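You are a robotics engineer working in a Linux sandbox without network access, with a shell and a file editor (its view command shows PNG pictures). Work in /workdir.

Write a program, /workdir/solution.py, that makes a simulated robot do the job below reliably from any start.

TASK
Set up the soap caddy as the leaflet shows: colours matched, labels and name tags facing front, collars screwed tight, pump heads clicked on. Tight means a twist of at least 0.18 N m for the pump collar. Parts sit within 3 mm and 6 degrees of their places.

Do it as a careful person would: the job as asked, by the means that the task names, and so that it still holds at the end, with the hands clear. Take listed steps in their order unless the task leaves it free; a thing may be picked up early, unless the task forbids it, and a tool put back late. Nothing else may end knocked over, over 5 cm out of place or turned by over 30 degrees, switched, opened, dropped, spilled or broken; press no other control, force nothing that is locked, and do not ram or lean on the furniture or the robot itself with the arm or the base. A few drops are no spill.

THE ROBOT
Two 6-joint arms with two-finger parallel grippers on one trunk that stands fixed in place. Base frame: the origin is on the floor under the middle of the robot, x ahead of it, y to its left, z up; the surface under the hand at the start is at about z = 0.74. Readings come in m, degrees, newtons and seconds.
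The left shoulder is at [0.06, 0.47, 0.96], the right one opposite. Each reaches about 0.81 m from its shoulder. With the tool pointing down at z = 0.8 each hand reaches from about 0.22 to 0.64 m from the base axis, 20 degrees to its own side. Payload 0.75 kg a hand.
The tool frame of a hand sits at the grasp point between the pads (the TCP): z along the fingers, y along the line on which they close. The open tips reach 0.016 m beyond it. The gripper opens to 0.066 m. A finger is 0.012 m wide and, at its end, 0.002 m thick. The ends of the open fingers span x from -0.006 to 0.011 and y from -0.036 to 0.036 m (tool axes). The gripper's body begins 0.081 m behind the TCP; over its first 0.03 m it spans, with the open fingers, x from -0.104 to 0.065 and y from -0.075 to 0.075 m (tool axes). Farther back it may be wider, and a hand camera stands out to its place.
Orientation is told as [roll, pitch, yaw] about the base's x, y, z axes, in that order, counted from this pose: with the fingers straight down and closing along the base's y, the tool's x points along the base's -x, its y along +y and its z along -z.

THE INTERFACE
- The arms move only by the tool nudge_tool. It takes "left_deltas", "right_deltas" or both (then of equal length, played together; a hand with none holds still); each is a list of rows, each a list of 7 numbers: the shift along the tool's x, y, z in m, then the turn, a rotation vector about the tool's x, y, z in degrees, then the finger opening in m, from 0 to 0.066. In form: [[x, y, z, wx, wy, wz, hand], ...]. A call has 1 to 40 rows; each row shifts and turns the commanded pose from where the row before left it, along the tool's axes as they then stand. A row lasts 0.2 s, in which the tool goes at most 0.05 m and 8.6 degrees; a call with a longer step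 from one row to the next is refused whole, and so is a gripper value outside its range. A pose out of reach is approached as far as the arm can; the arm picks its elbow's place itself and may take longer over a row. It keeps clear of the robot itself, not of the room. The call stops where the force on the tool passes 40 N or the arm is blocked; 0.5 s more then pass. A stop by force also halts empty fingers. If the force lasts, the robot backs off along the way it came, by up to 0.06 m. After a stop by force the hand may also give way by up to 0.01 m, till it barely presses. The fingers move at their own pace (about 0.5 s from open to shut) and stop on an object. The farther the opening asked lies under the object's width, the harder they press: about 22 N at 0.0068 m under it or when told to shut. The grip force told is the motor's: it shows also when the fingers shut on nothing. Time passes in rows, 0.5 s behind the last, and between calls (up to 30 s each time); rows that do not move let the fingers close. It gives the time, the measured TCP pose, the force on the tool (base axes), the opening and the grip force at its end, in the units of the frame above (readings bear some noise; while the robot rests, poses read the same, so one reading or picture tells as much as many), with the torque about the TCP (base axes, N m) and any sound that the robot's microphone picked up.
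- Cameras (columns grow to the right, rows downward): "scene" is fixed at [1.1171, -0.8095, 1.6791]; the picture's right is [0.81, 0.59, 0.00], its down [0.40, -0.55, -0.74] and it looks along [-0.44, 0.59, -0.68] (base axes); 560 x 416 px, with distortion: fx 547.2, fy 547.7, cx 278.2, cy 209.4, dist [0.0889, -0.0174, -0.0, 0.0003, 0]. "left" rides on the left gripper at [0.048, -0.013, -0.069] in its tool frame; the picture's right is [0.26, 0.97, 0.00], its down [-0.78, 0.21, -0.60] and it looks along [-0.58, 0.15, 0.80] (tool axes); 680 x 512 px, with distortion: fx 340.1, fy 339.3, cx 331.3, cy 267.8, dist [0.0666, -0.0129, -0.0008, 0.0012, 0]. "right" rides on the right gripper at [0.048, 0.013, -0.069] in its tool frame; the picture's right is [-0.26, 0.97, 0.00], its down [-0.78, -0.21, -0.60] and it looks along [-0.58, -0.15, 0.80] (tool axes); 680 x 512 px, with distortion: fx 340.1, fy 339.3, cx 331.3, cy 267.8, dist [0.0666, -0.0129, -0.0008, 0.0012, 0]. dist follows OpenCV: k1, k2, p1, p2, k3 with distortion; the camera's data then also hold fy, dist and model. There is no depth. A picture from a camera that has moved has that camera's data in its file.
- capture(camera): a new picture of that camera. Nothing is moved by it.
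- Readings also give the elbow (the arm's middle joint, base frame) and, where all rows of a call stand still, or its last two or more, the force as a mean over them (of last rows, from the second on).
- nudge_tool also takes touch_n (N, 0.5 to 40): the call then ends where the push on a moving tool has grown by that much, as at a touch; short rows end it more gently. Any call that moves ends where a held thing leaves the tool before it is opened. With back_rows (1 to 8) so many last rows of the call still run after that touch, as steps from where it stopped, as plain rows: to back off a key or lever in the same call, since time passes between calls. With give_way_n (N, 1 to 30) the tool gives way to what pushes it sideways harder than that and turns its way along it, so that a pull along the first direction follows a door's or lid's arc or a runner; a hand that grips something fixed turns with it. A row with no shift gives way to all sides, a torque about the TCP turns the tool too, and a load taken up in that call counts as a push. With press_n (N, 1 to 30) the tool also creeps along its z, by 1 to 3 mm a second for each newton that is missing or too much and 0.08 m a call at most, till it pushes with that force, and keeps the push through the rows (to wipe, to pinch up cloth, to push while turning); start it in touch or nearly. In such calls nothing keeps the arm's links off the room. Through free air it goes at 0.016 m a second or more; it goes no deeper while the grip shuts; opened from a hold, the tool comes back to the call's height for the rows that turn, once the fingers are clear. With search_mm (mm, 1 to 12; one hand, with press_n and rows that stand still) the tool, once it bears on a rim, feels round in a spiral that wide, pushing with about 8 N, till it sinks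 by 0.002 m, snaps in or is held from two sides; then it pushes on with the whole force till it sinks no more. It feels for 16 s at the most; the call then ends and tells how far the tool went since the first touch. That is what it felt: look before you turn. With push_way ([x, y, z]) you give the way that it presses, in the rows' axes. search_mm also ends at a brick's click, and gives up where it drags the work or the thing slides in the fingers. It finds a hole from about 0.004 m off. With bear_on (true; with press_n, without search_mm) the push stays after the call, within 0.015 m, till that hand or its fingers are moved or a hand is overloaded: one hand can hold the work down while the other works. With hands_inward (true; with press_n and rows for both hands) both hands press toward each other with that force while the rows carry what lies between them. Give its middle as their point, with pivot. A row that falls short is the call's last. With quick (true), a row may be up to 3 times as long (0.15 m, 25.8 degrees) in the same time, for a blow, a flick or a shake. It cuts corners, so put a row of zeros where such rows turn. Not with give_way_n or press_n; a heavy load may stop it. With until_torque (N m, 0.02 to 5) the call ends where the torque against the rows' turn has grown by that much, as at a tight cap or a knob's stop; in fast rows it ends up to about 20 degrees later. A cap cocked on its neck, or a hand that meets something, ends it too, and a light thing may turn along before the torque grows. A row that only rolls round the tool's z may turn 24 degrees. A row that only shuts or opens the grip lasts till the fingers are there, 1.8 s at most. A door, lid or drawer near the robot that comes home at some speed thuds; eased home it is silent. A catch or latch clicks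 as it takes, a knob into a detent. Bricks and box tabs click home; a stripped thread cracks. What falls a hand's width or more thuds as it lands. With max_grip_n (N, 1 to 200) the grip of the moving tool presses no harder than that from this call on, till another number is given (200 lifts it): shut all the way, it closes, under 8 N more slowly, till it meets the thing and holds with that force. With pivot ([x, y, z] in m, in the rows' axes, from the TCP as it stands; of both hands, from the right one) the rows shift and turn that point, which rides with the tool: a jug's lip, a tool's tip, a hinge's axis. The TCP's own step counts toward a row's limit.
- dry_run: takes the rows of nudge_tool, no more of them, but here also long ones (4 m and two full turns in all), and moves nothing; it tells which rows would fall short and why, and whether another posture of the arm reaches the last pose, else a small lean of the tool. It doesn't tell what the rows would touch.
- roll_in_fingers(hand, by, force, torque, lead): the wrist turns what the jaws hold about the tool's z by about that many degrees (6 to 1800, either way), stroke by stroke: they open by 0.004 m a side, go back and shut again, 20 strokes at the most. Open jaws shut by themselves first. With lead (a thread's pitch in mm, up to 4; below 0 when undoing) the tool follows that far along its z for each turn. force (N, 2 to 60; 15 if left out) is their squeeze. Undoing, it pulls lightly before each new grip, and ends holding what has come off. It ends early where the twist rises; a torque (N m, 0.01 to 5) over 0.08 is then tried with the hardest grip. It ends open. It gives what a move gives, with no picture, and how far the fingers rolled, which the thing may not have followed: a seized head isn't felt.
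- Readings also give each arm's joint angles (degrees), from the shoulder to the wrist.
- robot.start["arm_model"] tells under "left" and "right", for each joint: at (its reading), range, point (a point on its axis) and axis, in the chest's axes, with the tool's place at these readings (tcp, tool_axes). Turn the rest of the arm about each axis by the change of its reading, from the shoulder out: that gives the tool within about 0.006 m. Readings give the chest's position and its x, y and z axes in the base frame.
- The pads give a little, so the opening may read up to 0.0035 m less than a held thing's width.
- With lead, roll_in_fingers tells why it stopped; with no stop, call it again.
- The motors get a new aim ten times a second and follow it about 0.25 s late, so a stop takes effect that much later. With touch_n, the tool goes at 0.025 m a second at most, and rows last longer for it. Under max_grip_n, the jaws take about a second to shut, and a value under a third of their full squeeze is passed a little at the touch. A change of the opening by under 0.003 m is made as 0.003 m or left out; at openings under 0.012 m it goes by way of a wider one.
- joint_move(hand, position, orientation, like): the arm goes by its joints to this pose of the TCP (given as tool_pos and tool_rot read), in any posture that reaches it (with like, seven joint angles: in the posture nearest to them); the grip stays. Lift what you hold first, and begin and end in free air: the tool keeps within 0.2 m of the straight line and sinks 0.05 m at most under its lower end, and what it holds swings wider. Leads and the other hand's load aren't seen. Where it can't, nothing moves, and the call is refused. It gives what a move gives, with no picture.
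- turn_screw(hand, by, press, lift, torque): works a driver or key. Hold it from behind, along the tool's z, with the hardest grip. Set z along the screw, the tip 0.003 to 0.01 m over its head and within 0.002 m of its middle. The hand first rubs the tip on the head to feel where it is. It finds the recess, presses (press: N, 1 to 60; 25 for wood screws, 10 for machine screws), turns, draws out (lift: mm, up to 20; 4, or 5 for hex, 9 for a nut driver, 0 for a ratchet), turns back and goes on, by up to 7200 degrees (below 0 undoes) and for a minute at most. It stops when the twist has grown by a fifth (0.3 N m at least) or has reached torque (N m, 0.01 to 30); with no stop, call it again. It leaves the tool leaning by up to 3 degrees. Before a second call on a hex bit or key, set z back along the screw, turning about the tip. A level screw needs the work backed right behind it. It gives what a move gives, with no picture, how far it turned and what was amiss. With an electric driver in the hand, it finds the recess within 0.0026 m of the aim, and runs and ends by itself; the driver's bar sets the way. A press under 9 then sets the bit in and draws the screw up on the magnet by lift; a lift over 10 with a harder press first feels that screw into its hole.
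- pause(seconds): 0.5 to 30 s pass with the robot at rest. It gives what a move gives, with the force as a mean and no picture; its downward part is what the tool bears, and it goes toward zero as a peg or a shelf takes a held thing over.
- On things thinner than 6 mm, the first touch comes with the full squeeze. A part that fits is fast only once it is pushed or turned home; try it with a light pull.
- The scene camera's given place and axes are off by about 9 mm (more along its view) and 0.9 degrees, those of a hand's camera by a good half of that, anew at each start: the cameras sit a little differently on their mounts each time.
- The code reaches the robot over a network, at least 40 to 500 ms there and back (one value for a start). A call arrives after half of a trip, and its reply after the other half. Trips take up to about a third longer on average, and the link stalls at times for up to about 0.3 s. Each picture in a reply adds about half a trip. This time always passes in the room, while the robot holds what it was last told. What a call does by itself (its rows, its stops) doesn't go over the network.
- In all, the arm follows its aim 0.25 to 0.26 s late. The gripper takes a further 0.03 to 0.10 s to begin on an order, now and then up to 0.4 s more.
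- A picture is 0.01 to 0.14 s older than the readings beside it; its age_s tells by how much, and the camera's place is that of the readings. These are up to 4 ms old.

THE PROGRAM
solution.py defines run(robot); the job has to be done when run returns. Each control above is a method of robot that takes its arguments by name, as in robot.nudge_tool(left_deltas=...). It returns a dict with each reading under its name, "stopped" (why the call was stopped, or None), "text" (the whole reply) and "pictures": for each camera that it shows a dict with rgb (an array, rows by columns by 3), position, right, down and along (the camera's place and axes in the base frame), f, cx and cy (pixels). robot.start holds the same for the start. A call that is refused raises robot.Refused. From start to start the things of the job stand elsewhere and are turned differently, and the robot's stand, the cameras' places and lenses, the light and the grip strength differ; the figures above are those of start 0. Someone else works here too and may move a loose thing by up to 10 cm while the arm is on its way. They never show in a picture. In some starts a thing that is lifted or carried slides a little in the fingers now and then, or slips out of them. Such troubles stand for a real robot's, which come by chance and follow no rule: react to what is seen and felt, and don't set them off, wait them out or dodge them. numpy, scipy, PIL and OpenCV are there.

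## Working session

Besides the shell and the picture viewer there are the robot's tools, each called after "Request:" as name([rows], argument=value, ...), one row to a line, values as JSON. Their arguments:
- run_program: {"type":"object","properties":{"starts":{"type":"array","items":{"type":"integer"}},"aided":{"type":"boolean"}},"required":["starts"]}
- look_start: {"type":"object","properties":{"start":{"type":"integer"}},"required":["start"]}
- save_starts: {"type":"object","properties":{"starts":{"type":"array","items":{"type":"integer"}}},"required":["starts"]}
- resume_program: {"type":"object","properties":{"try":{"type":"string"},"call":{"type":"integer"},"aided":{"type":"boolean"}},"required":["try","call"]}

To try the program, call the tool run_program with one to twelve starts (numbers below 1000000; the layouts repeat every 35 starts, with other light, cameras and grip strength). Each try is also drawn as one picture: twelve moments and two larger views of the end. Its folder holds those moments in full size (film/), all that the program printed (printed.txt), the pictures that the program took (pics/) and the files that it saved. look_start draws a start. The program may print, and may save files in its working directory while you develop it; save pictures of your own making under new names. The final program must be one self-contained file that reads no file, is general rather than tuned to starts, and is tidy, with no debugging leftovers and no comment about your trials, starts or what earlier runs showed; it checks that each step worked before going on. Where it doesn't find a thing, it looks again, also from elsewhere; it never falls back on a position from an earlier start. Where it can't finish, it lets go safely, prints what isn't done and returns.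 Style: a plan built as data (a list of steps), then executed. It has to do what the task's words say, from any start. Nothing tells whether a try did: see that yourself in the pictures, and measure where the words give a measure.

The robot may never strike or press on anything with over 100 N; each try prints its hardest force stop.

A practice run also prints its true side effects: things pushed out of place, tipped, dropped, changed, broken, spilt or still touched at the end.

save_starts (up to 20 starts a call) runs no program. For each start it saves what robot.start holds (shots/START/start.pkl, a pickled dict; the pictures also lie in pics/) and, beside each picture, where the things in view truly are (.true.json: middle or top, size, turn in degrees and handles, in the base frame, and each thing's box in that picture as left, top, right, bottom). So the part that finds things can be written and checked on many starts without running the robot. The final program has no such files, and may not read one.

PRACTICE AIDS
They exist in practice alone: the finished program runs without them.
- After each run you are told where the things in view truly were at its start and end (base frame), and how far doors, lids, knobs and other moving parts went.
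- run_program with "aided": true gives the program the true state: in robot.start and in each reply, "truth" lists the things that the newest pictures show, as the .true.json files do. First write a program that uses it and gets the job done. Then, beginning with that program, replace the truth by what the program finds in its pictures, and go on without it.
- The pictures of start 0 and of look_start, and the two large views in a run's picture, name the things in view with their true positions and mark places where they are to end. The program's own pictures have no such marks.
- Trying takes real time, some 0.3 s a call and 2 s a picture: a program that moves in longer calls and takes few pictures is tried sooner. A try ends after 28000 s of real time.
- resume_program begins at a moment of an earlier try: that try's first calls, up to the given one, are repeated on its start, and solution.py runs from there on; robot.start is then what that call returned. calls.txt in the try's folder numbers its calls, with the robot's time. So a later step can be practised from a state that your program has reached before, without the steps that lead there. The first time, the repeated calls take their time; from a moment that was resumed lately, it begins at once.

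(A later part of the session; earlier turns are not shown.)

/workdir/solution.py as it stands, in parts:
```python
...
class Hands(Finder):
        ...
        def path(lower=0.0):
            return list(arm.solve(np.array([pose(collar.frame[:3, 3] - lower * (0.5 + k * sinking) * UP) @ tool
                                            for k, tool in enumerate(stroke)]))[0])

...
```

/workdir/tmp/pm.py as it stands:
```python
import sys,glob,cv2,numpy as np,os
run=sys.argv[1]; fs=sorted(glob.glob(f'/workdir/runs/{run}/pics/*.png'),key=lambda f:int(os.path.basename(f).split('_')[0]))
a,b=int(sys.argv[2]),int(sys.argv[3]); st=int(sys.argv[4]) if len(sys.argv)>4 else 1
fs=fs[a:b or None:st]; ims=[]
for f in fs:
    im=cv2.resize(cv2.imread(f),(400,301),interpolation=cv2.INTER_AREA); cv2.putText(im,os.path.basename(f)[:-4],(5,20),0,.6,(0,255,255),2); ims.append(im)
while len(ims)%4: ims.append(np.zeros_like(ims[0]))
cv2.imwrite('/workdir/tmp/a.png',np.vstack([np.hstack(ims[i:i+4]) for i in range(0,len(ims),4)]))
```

View /workdir/tmp/a.png

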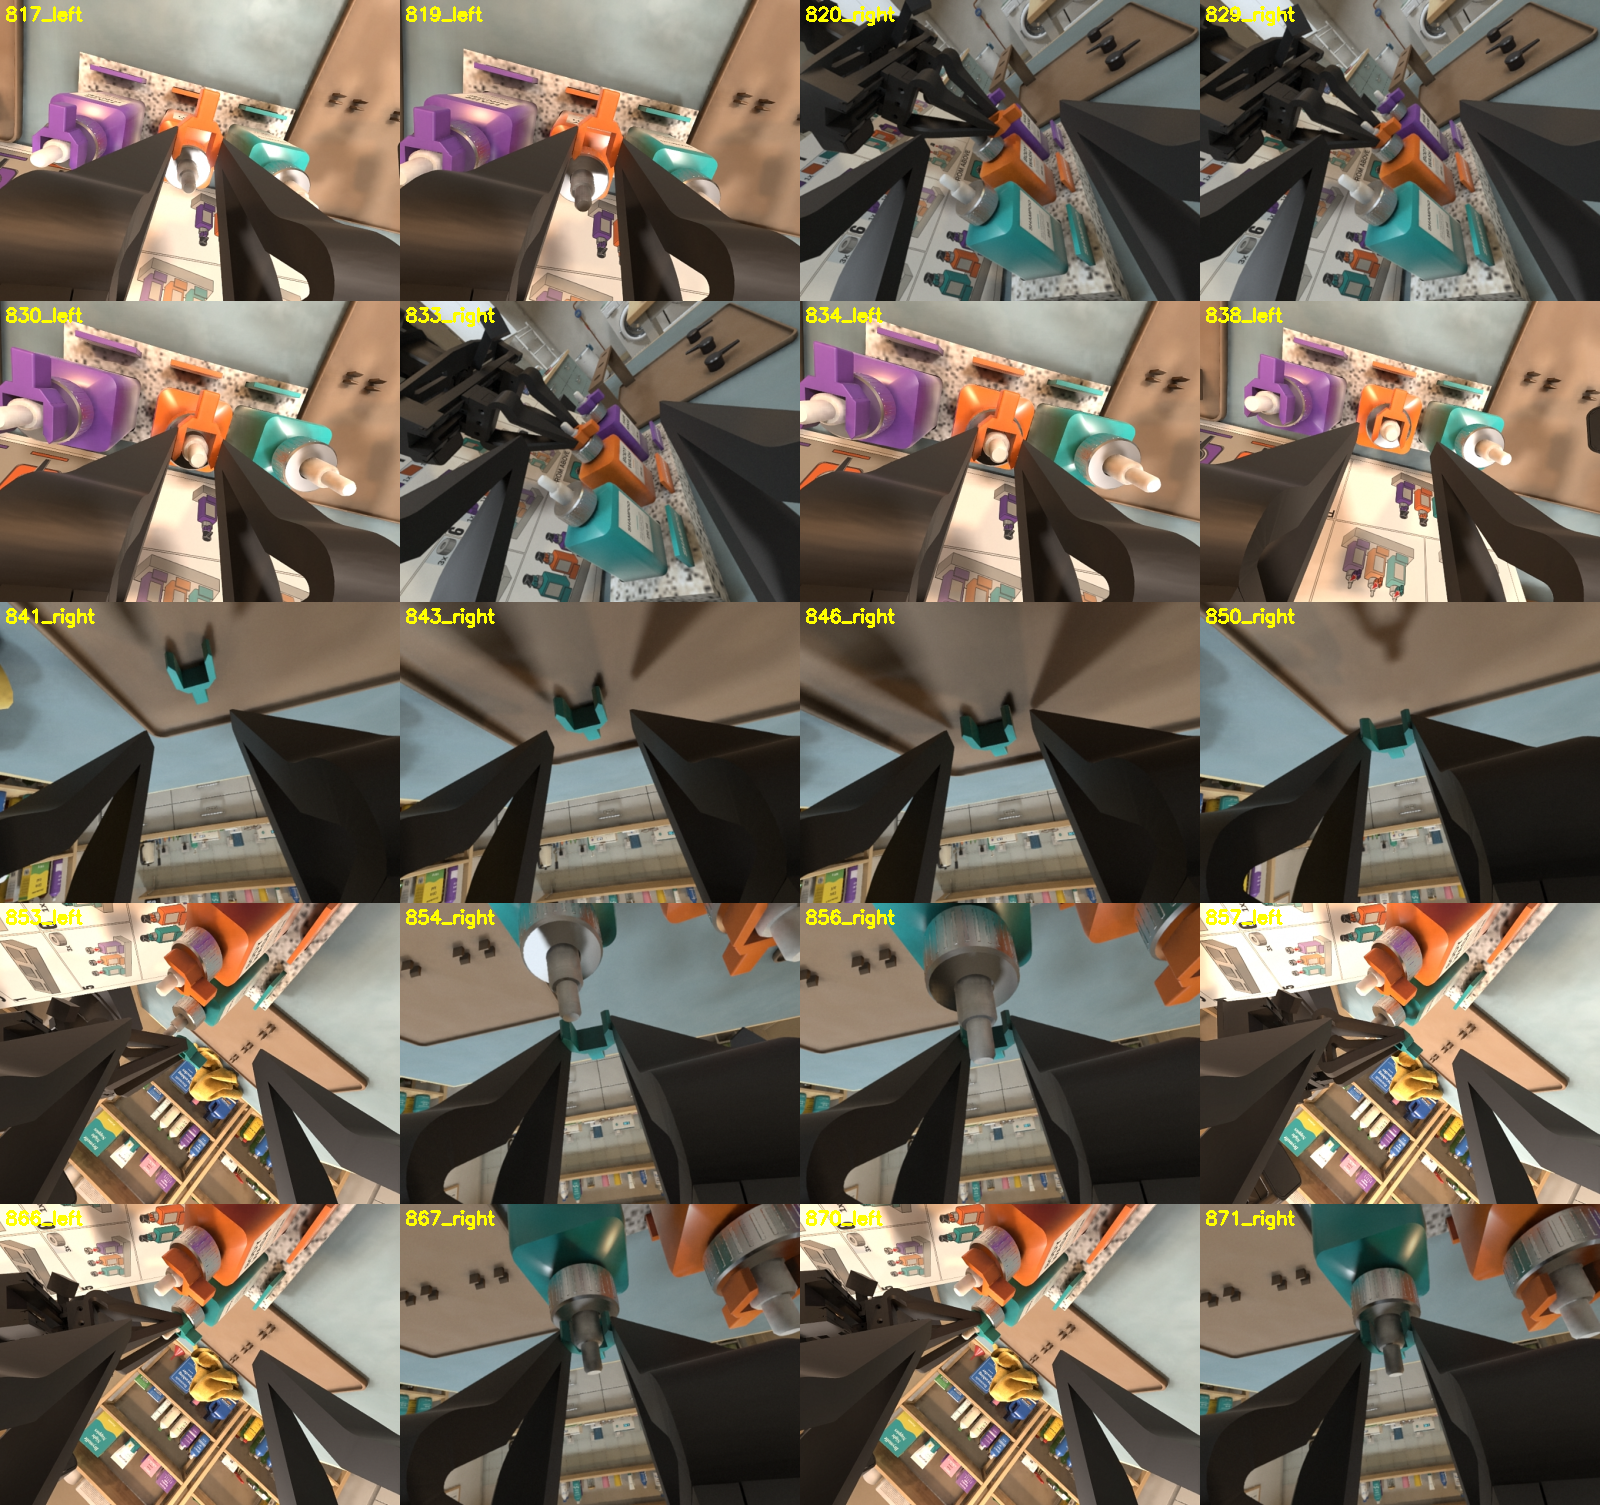

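```bash
cd /workdir; python3 tmp/pm.py 078_start1016 -52 -36
```

```text
(no output)
```

View /workdir/tmp/a.png

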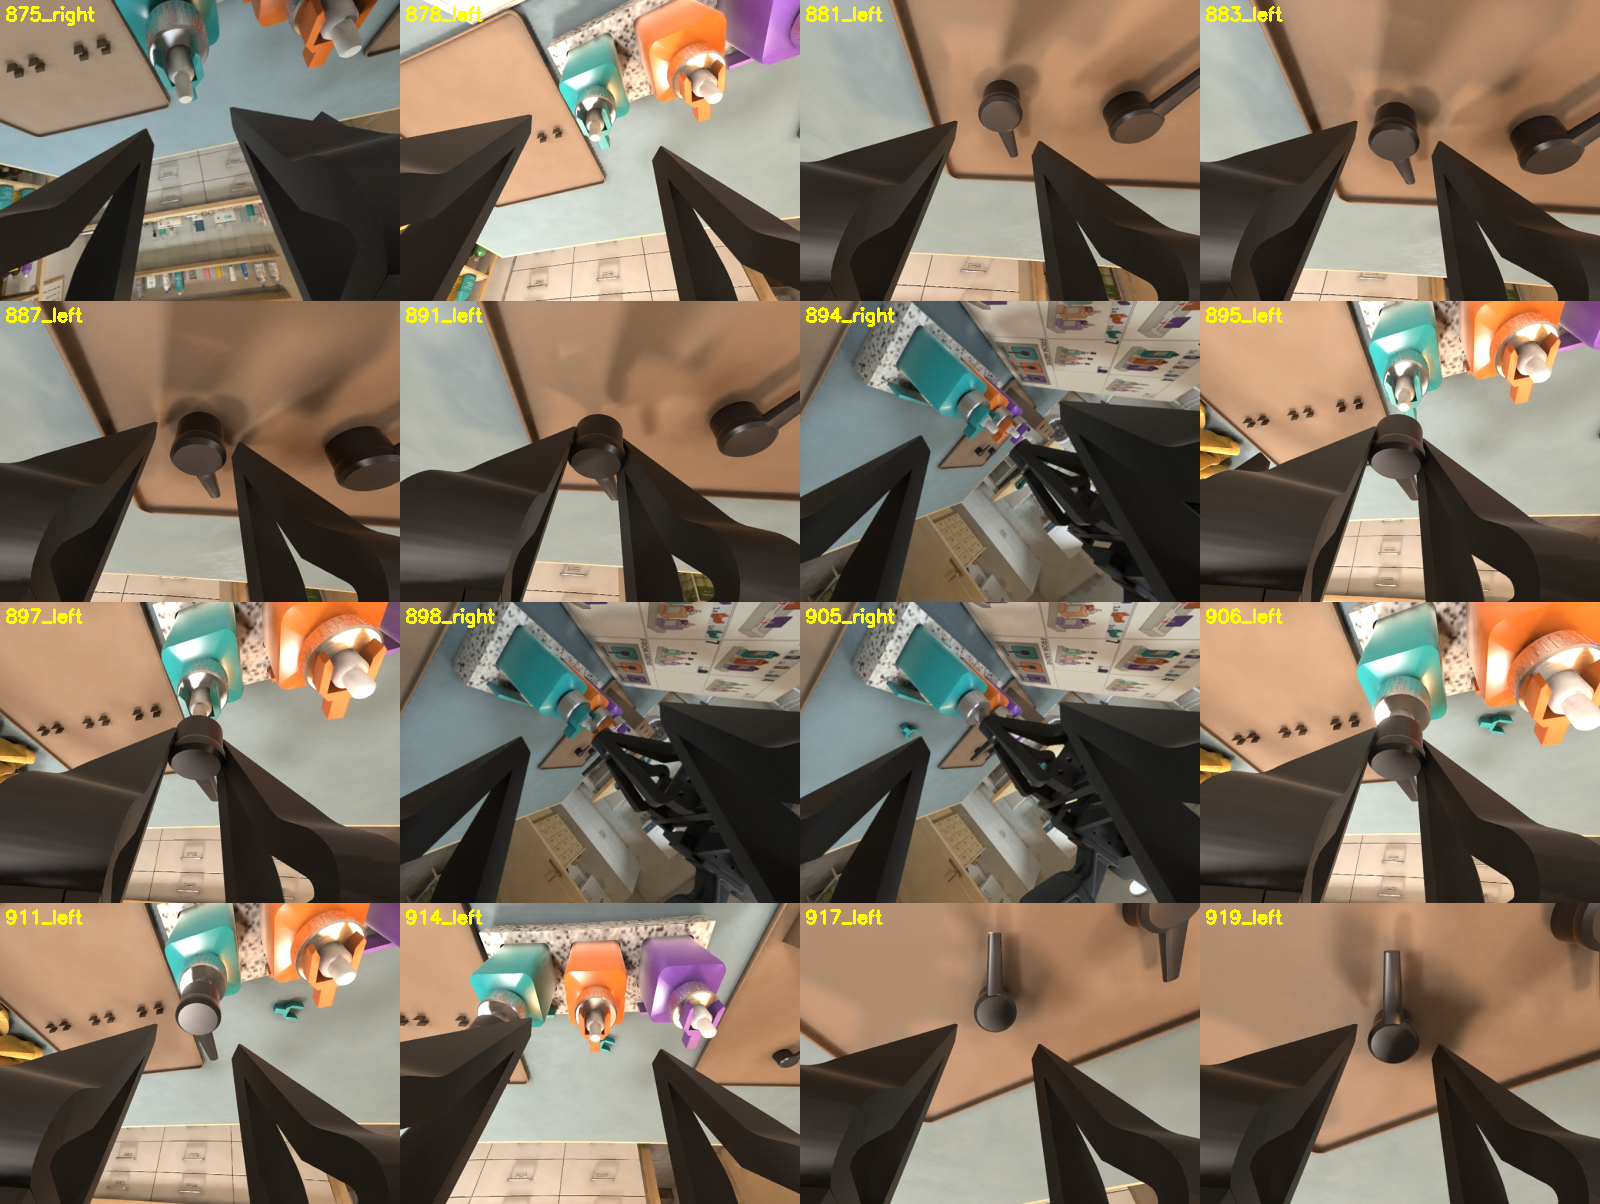

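```bash
cd /workdir; python3 - <<'E'
import glob,cv2,numpy as np,os
rows=[]
for s in (1017,1021,1023):
    fs=sorted(glob.glob(f'runs/078_start{s}/pics/*.png'),key=lambda f:int(os.path.basename(f).split('_')[0]))[-8:]
    ims=[]
    for f in fs:
        im=cv2.resize(cv2.imread(f),(400,301),interpolation=cv2.INTER_AREA); cv2.putText(im,f'{s} '+os.path.basename(f)[:-4],(5,20),0,.6,(0,255,255),2); ims.append(im[:270])
    rows+= [np.hstack(ims[:4]),np.hstack(ims[4:])]
cv2.imwrite('tmp/a.png',np.vstack(rows))
E
for d in runs/078_*; do echo "$d: $(cat $d/printed.txt | tr '\n' ' ' | cut -c1-150)"; done; cmp solution.py runs/078_start1024/solution.py && echo same
```

```text
runs/078_start1012: 
runs/078_start1013: 
runs/078_start1015: 
runs/078_start1016: Could not see that the teal lock clip is still on: the clip is out of its place. 
runs/078_start1017: 
runs/078_start1018: 
runs/078_start1019: 
runs/078_start1020: 
runs/078_start1021: 
runs/078_start1022: 
runs/078_start1023: 
runs/078_start1024: 
same
```

View /workdir/tmp/a.png

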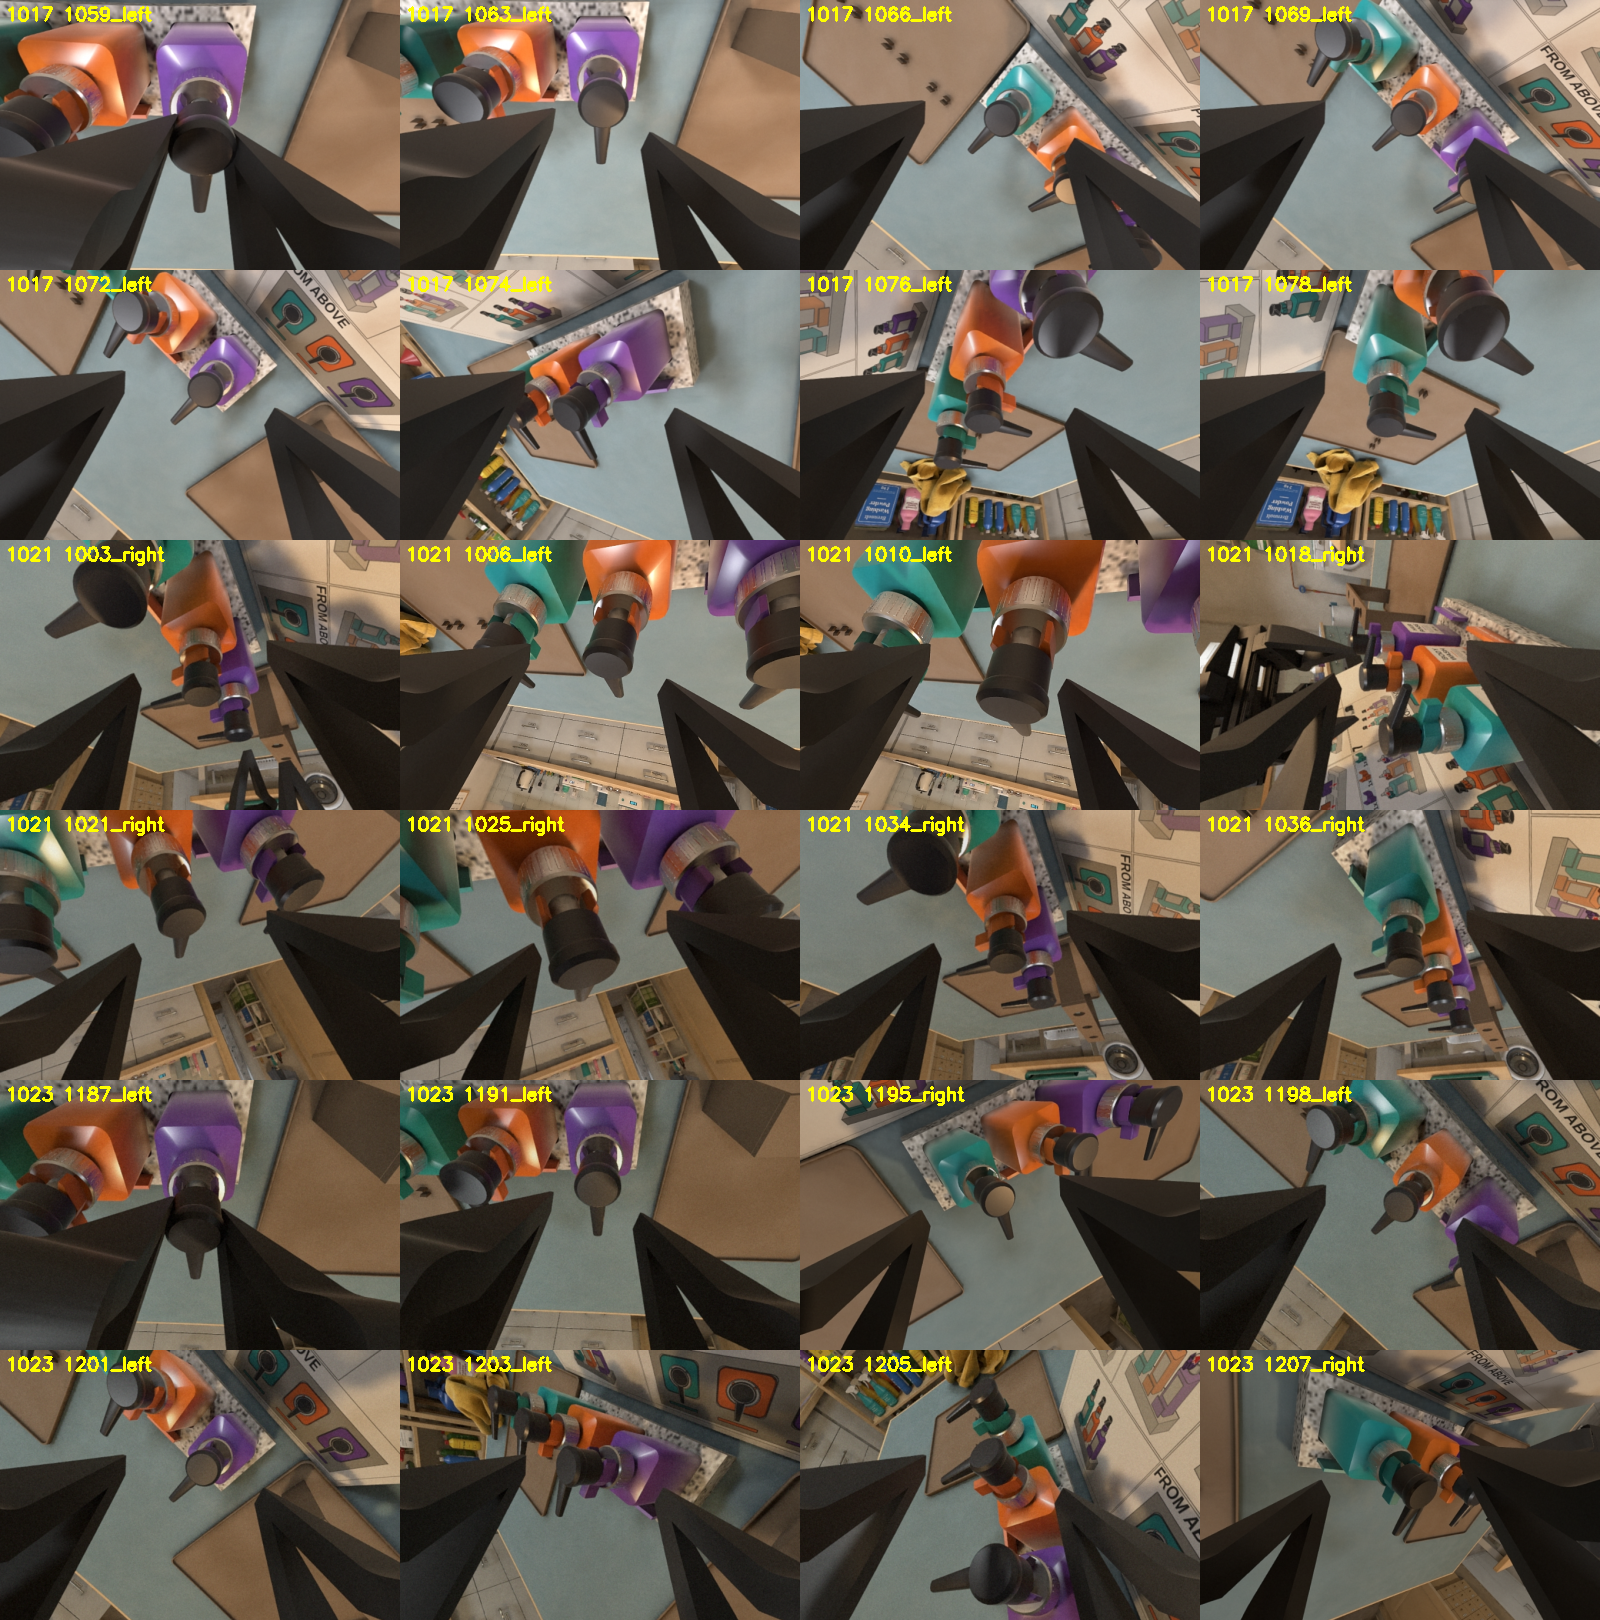

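```bash
cd /workdir; cmp solution.py runs/078_start1012/solution.py && echo "identical to the tried file"; grep -n -i -E "truth|\bopen\(|pickle|imwrite|imread|debug|dbg|trial|TODO|np\.load|/workdir|earlier run" solution.py; sed -n 1,32p solution.py; tail -14 solution.py
```

```text
identical to the tried file
"""Sets up the soap caddy with two arms.

Lengths are in millimetres. The world's frame lies on the table between the two trays, with x toward
the caddy's front. Every picture is matched against models of the parts and of the fingers, and one
Kalman filter keeps the poses of the parts and the calibration of the arms.
"""
import functools
import itertools
from collections import Counter, namedtuple

import cv2
import numpy as np
from scipy.linalg import block_diag
from scipy.spatial.distance import cdist
from scipy.spatial.transform import Rotation

# ---------------------------------------------------------------------- poses

UP = np.array([0.0, 0.0, 1.0])


def spin(vector):
    return cv2.Rodrigues(np.asarray(vector, float))[0]


def spin_of(matrix):
    return Rotation.from_matrix(matrix).as_rotvec()


def about(axis, degrees):
    return spin(np.eye(3)["xyz".index(axis)] * np.radians(degrees))

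    *steps_for("clip", ("see that the {} lock clip is still on", Job.confirm)),
    Step("take the hands away", Job.withdraw, ()),
]


def run(robot):
    kit = find_kit(robot.start["pictures"]["scene"])
    for camera in ("scene", "left", "right"):
        if kit is None:
            kit = find_kit(robot.capture(camera=camera)["pictures"][camera])
    if kit is None:
        print("Nothing is done: the trays with the parts were not found.")
    else:
        Job(robot, kit).work(PLAN)
```

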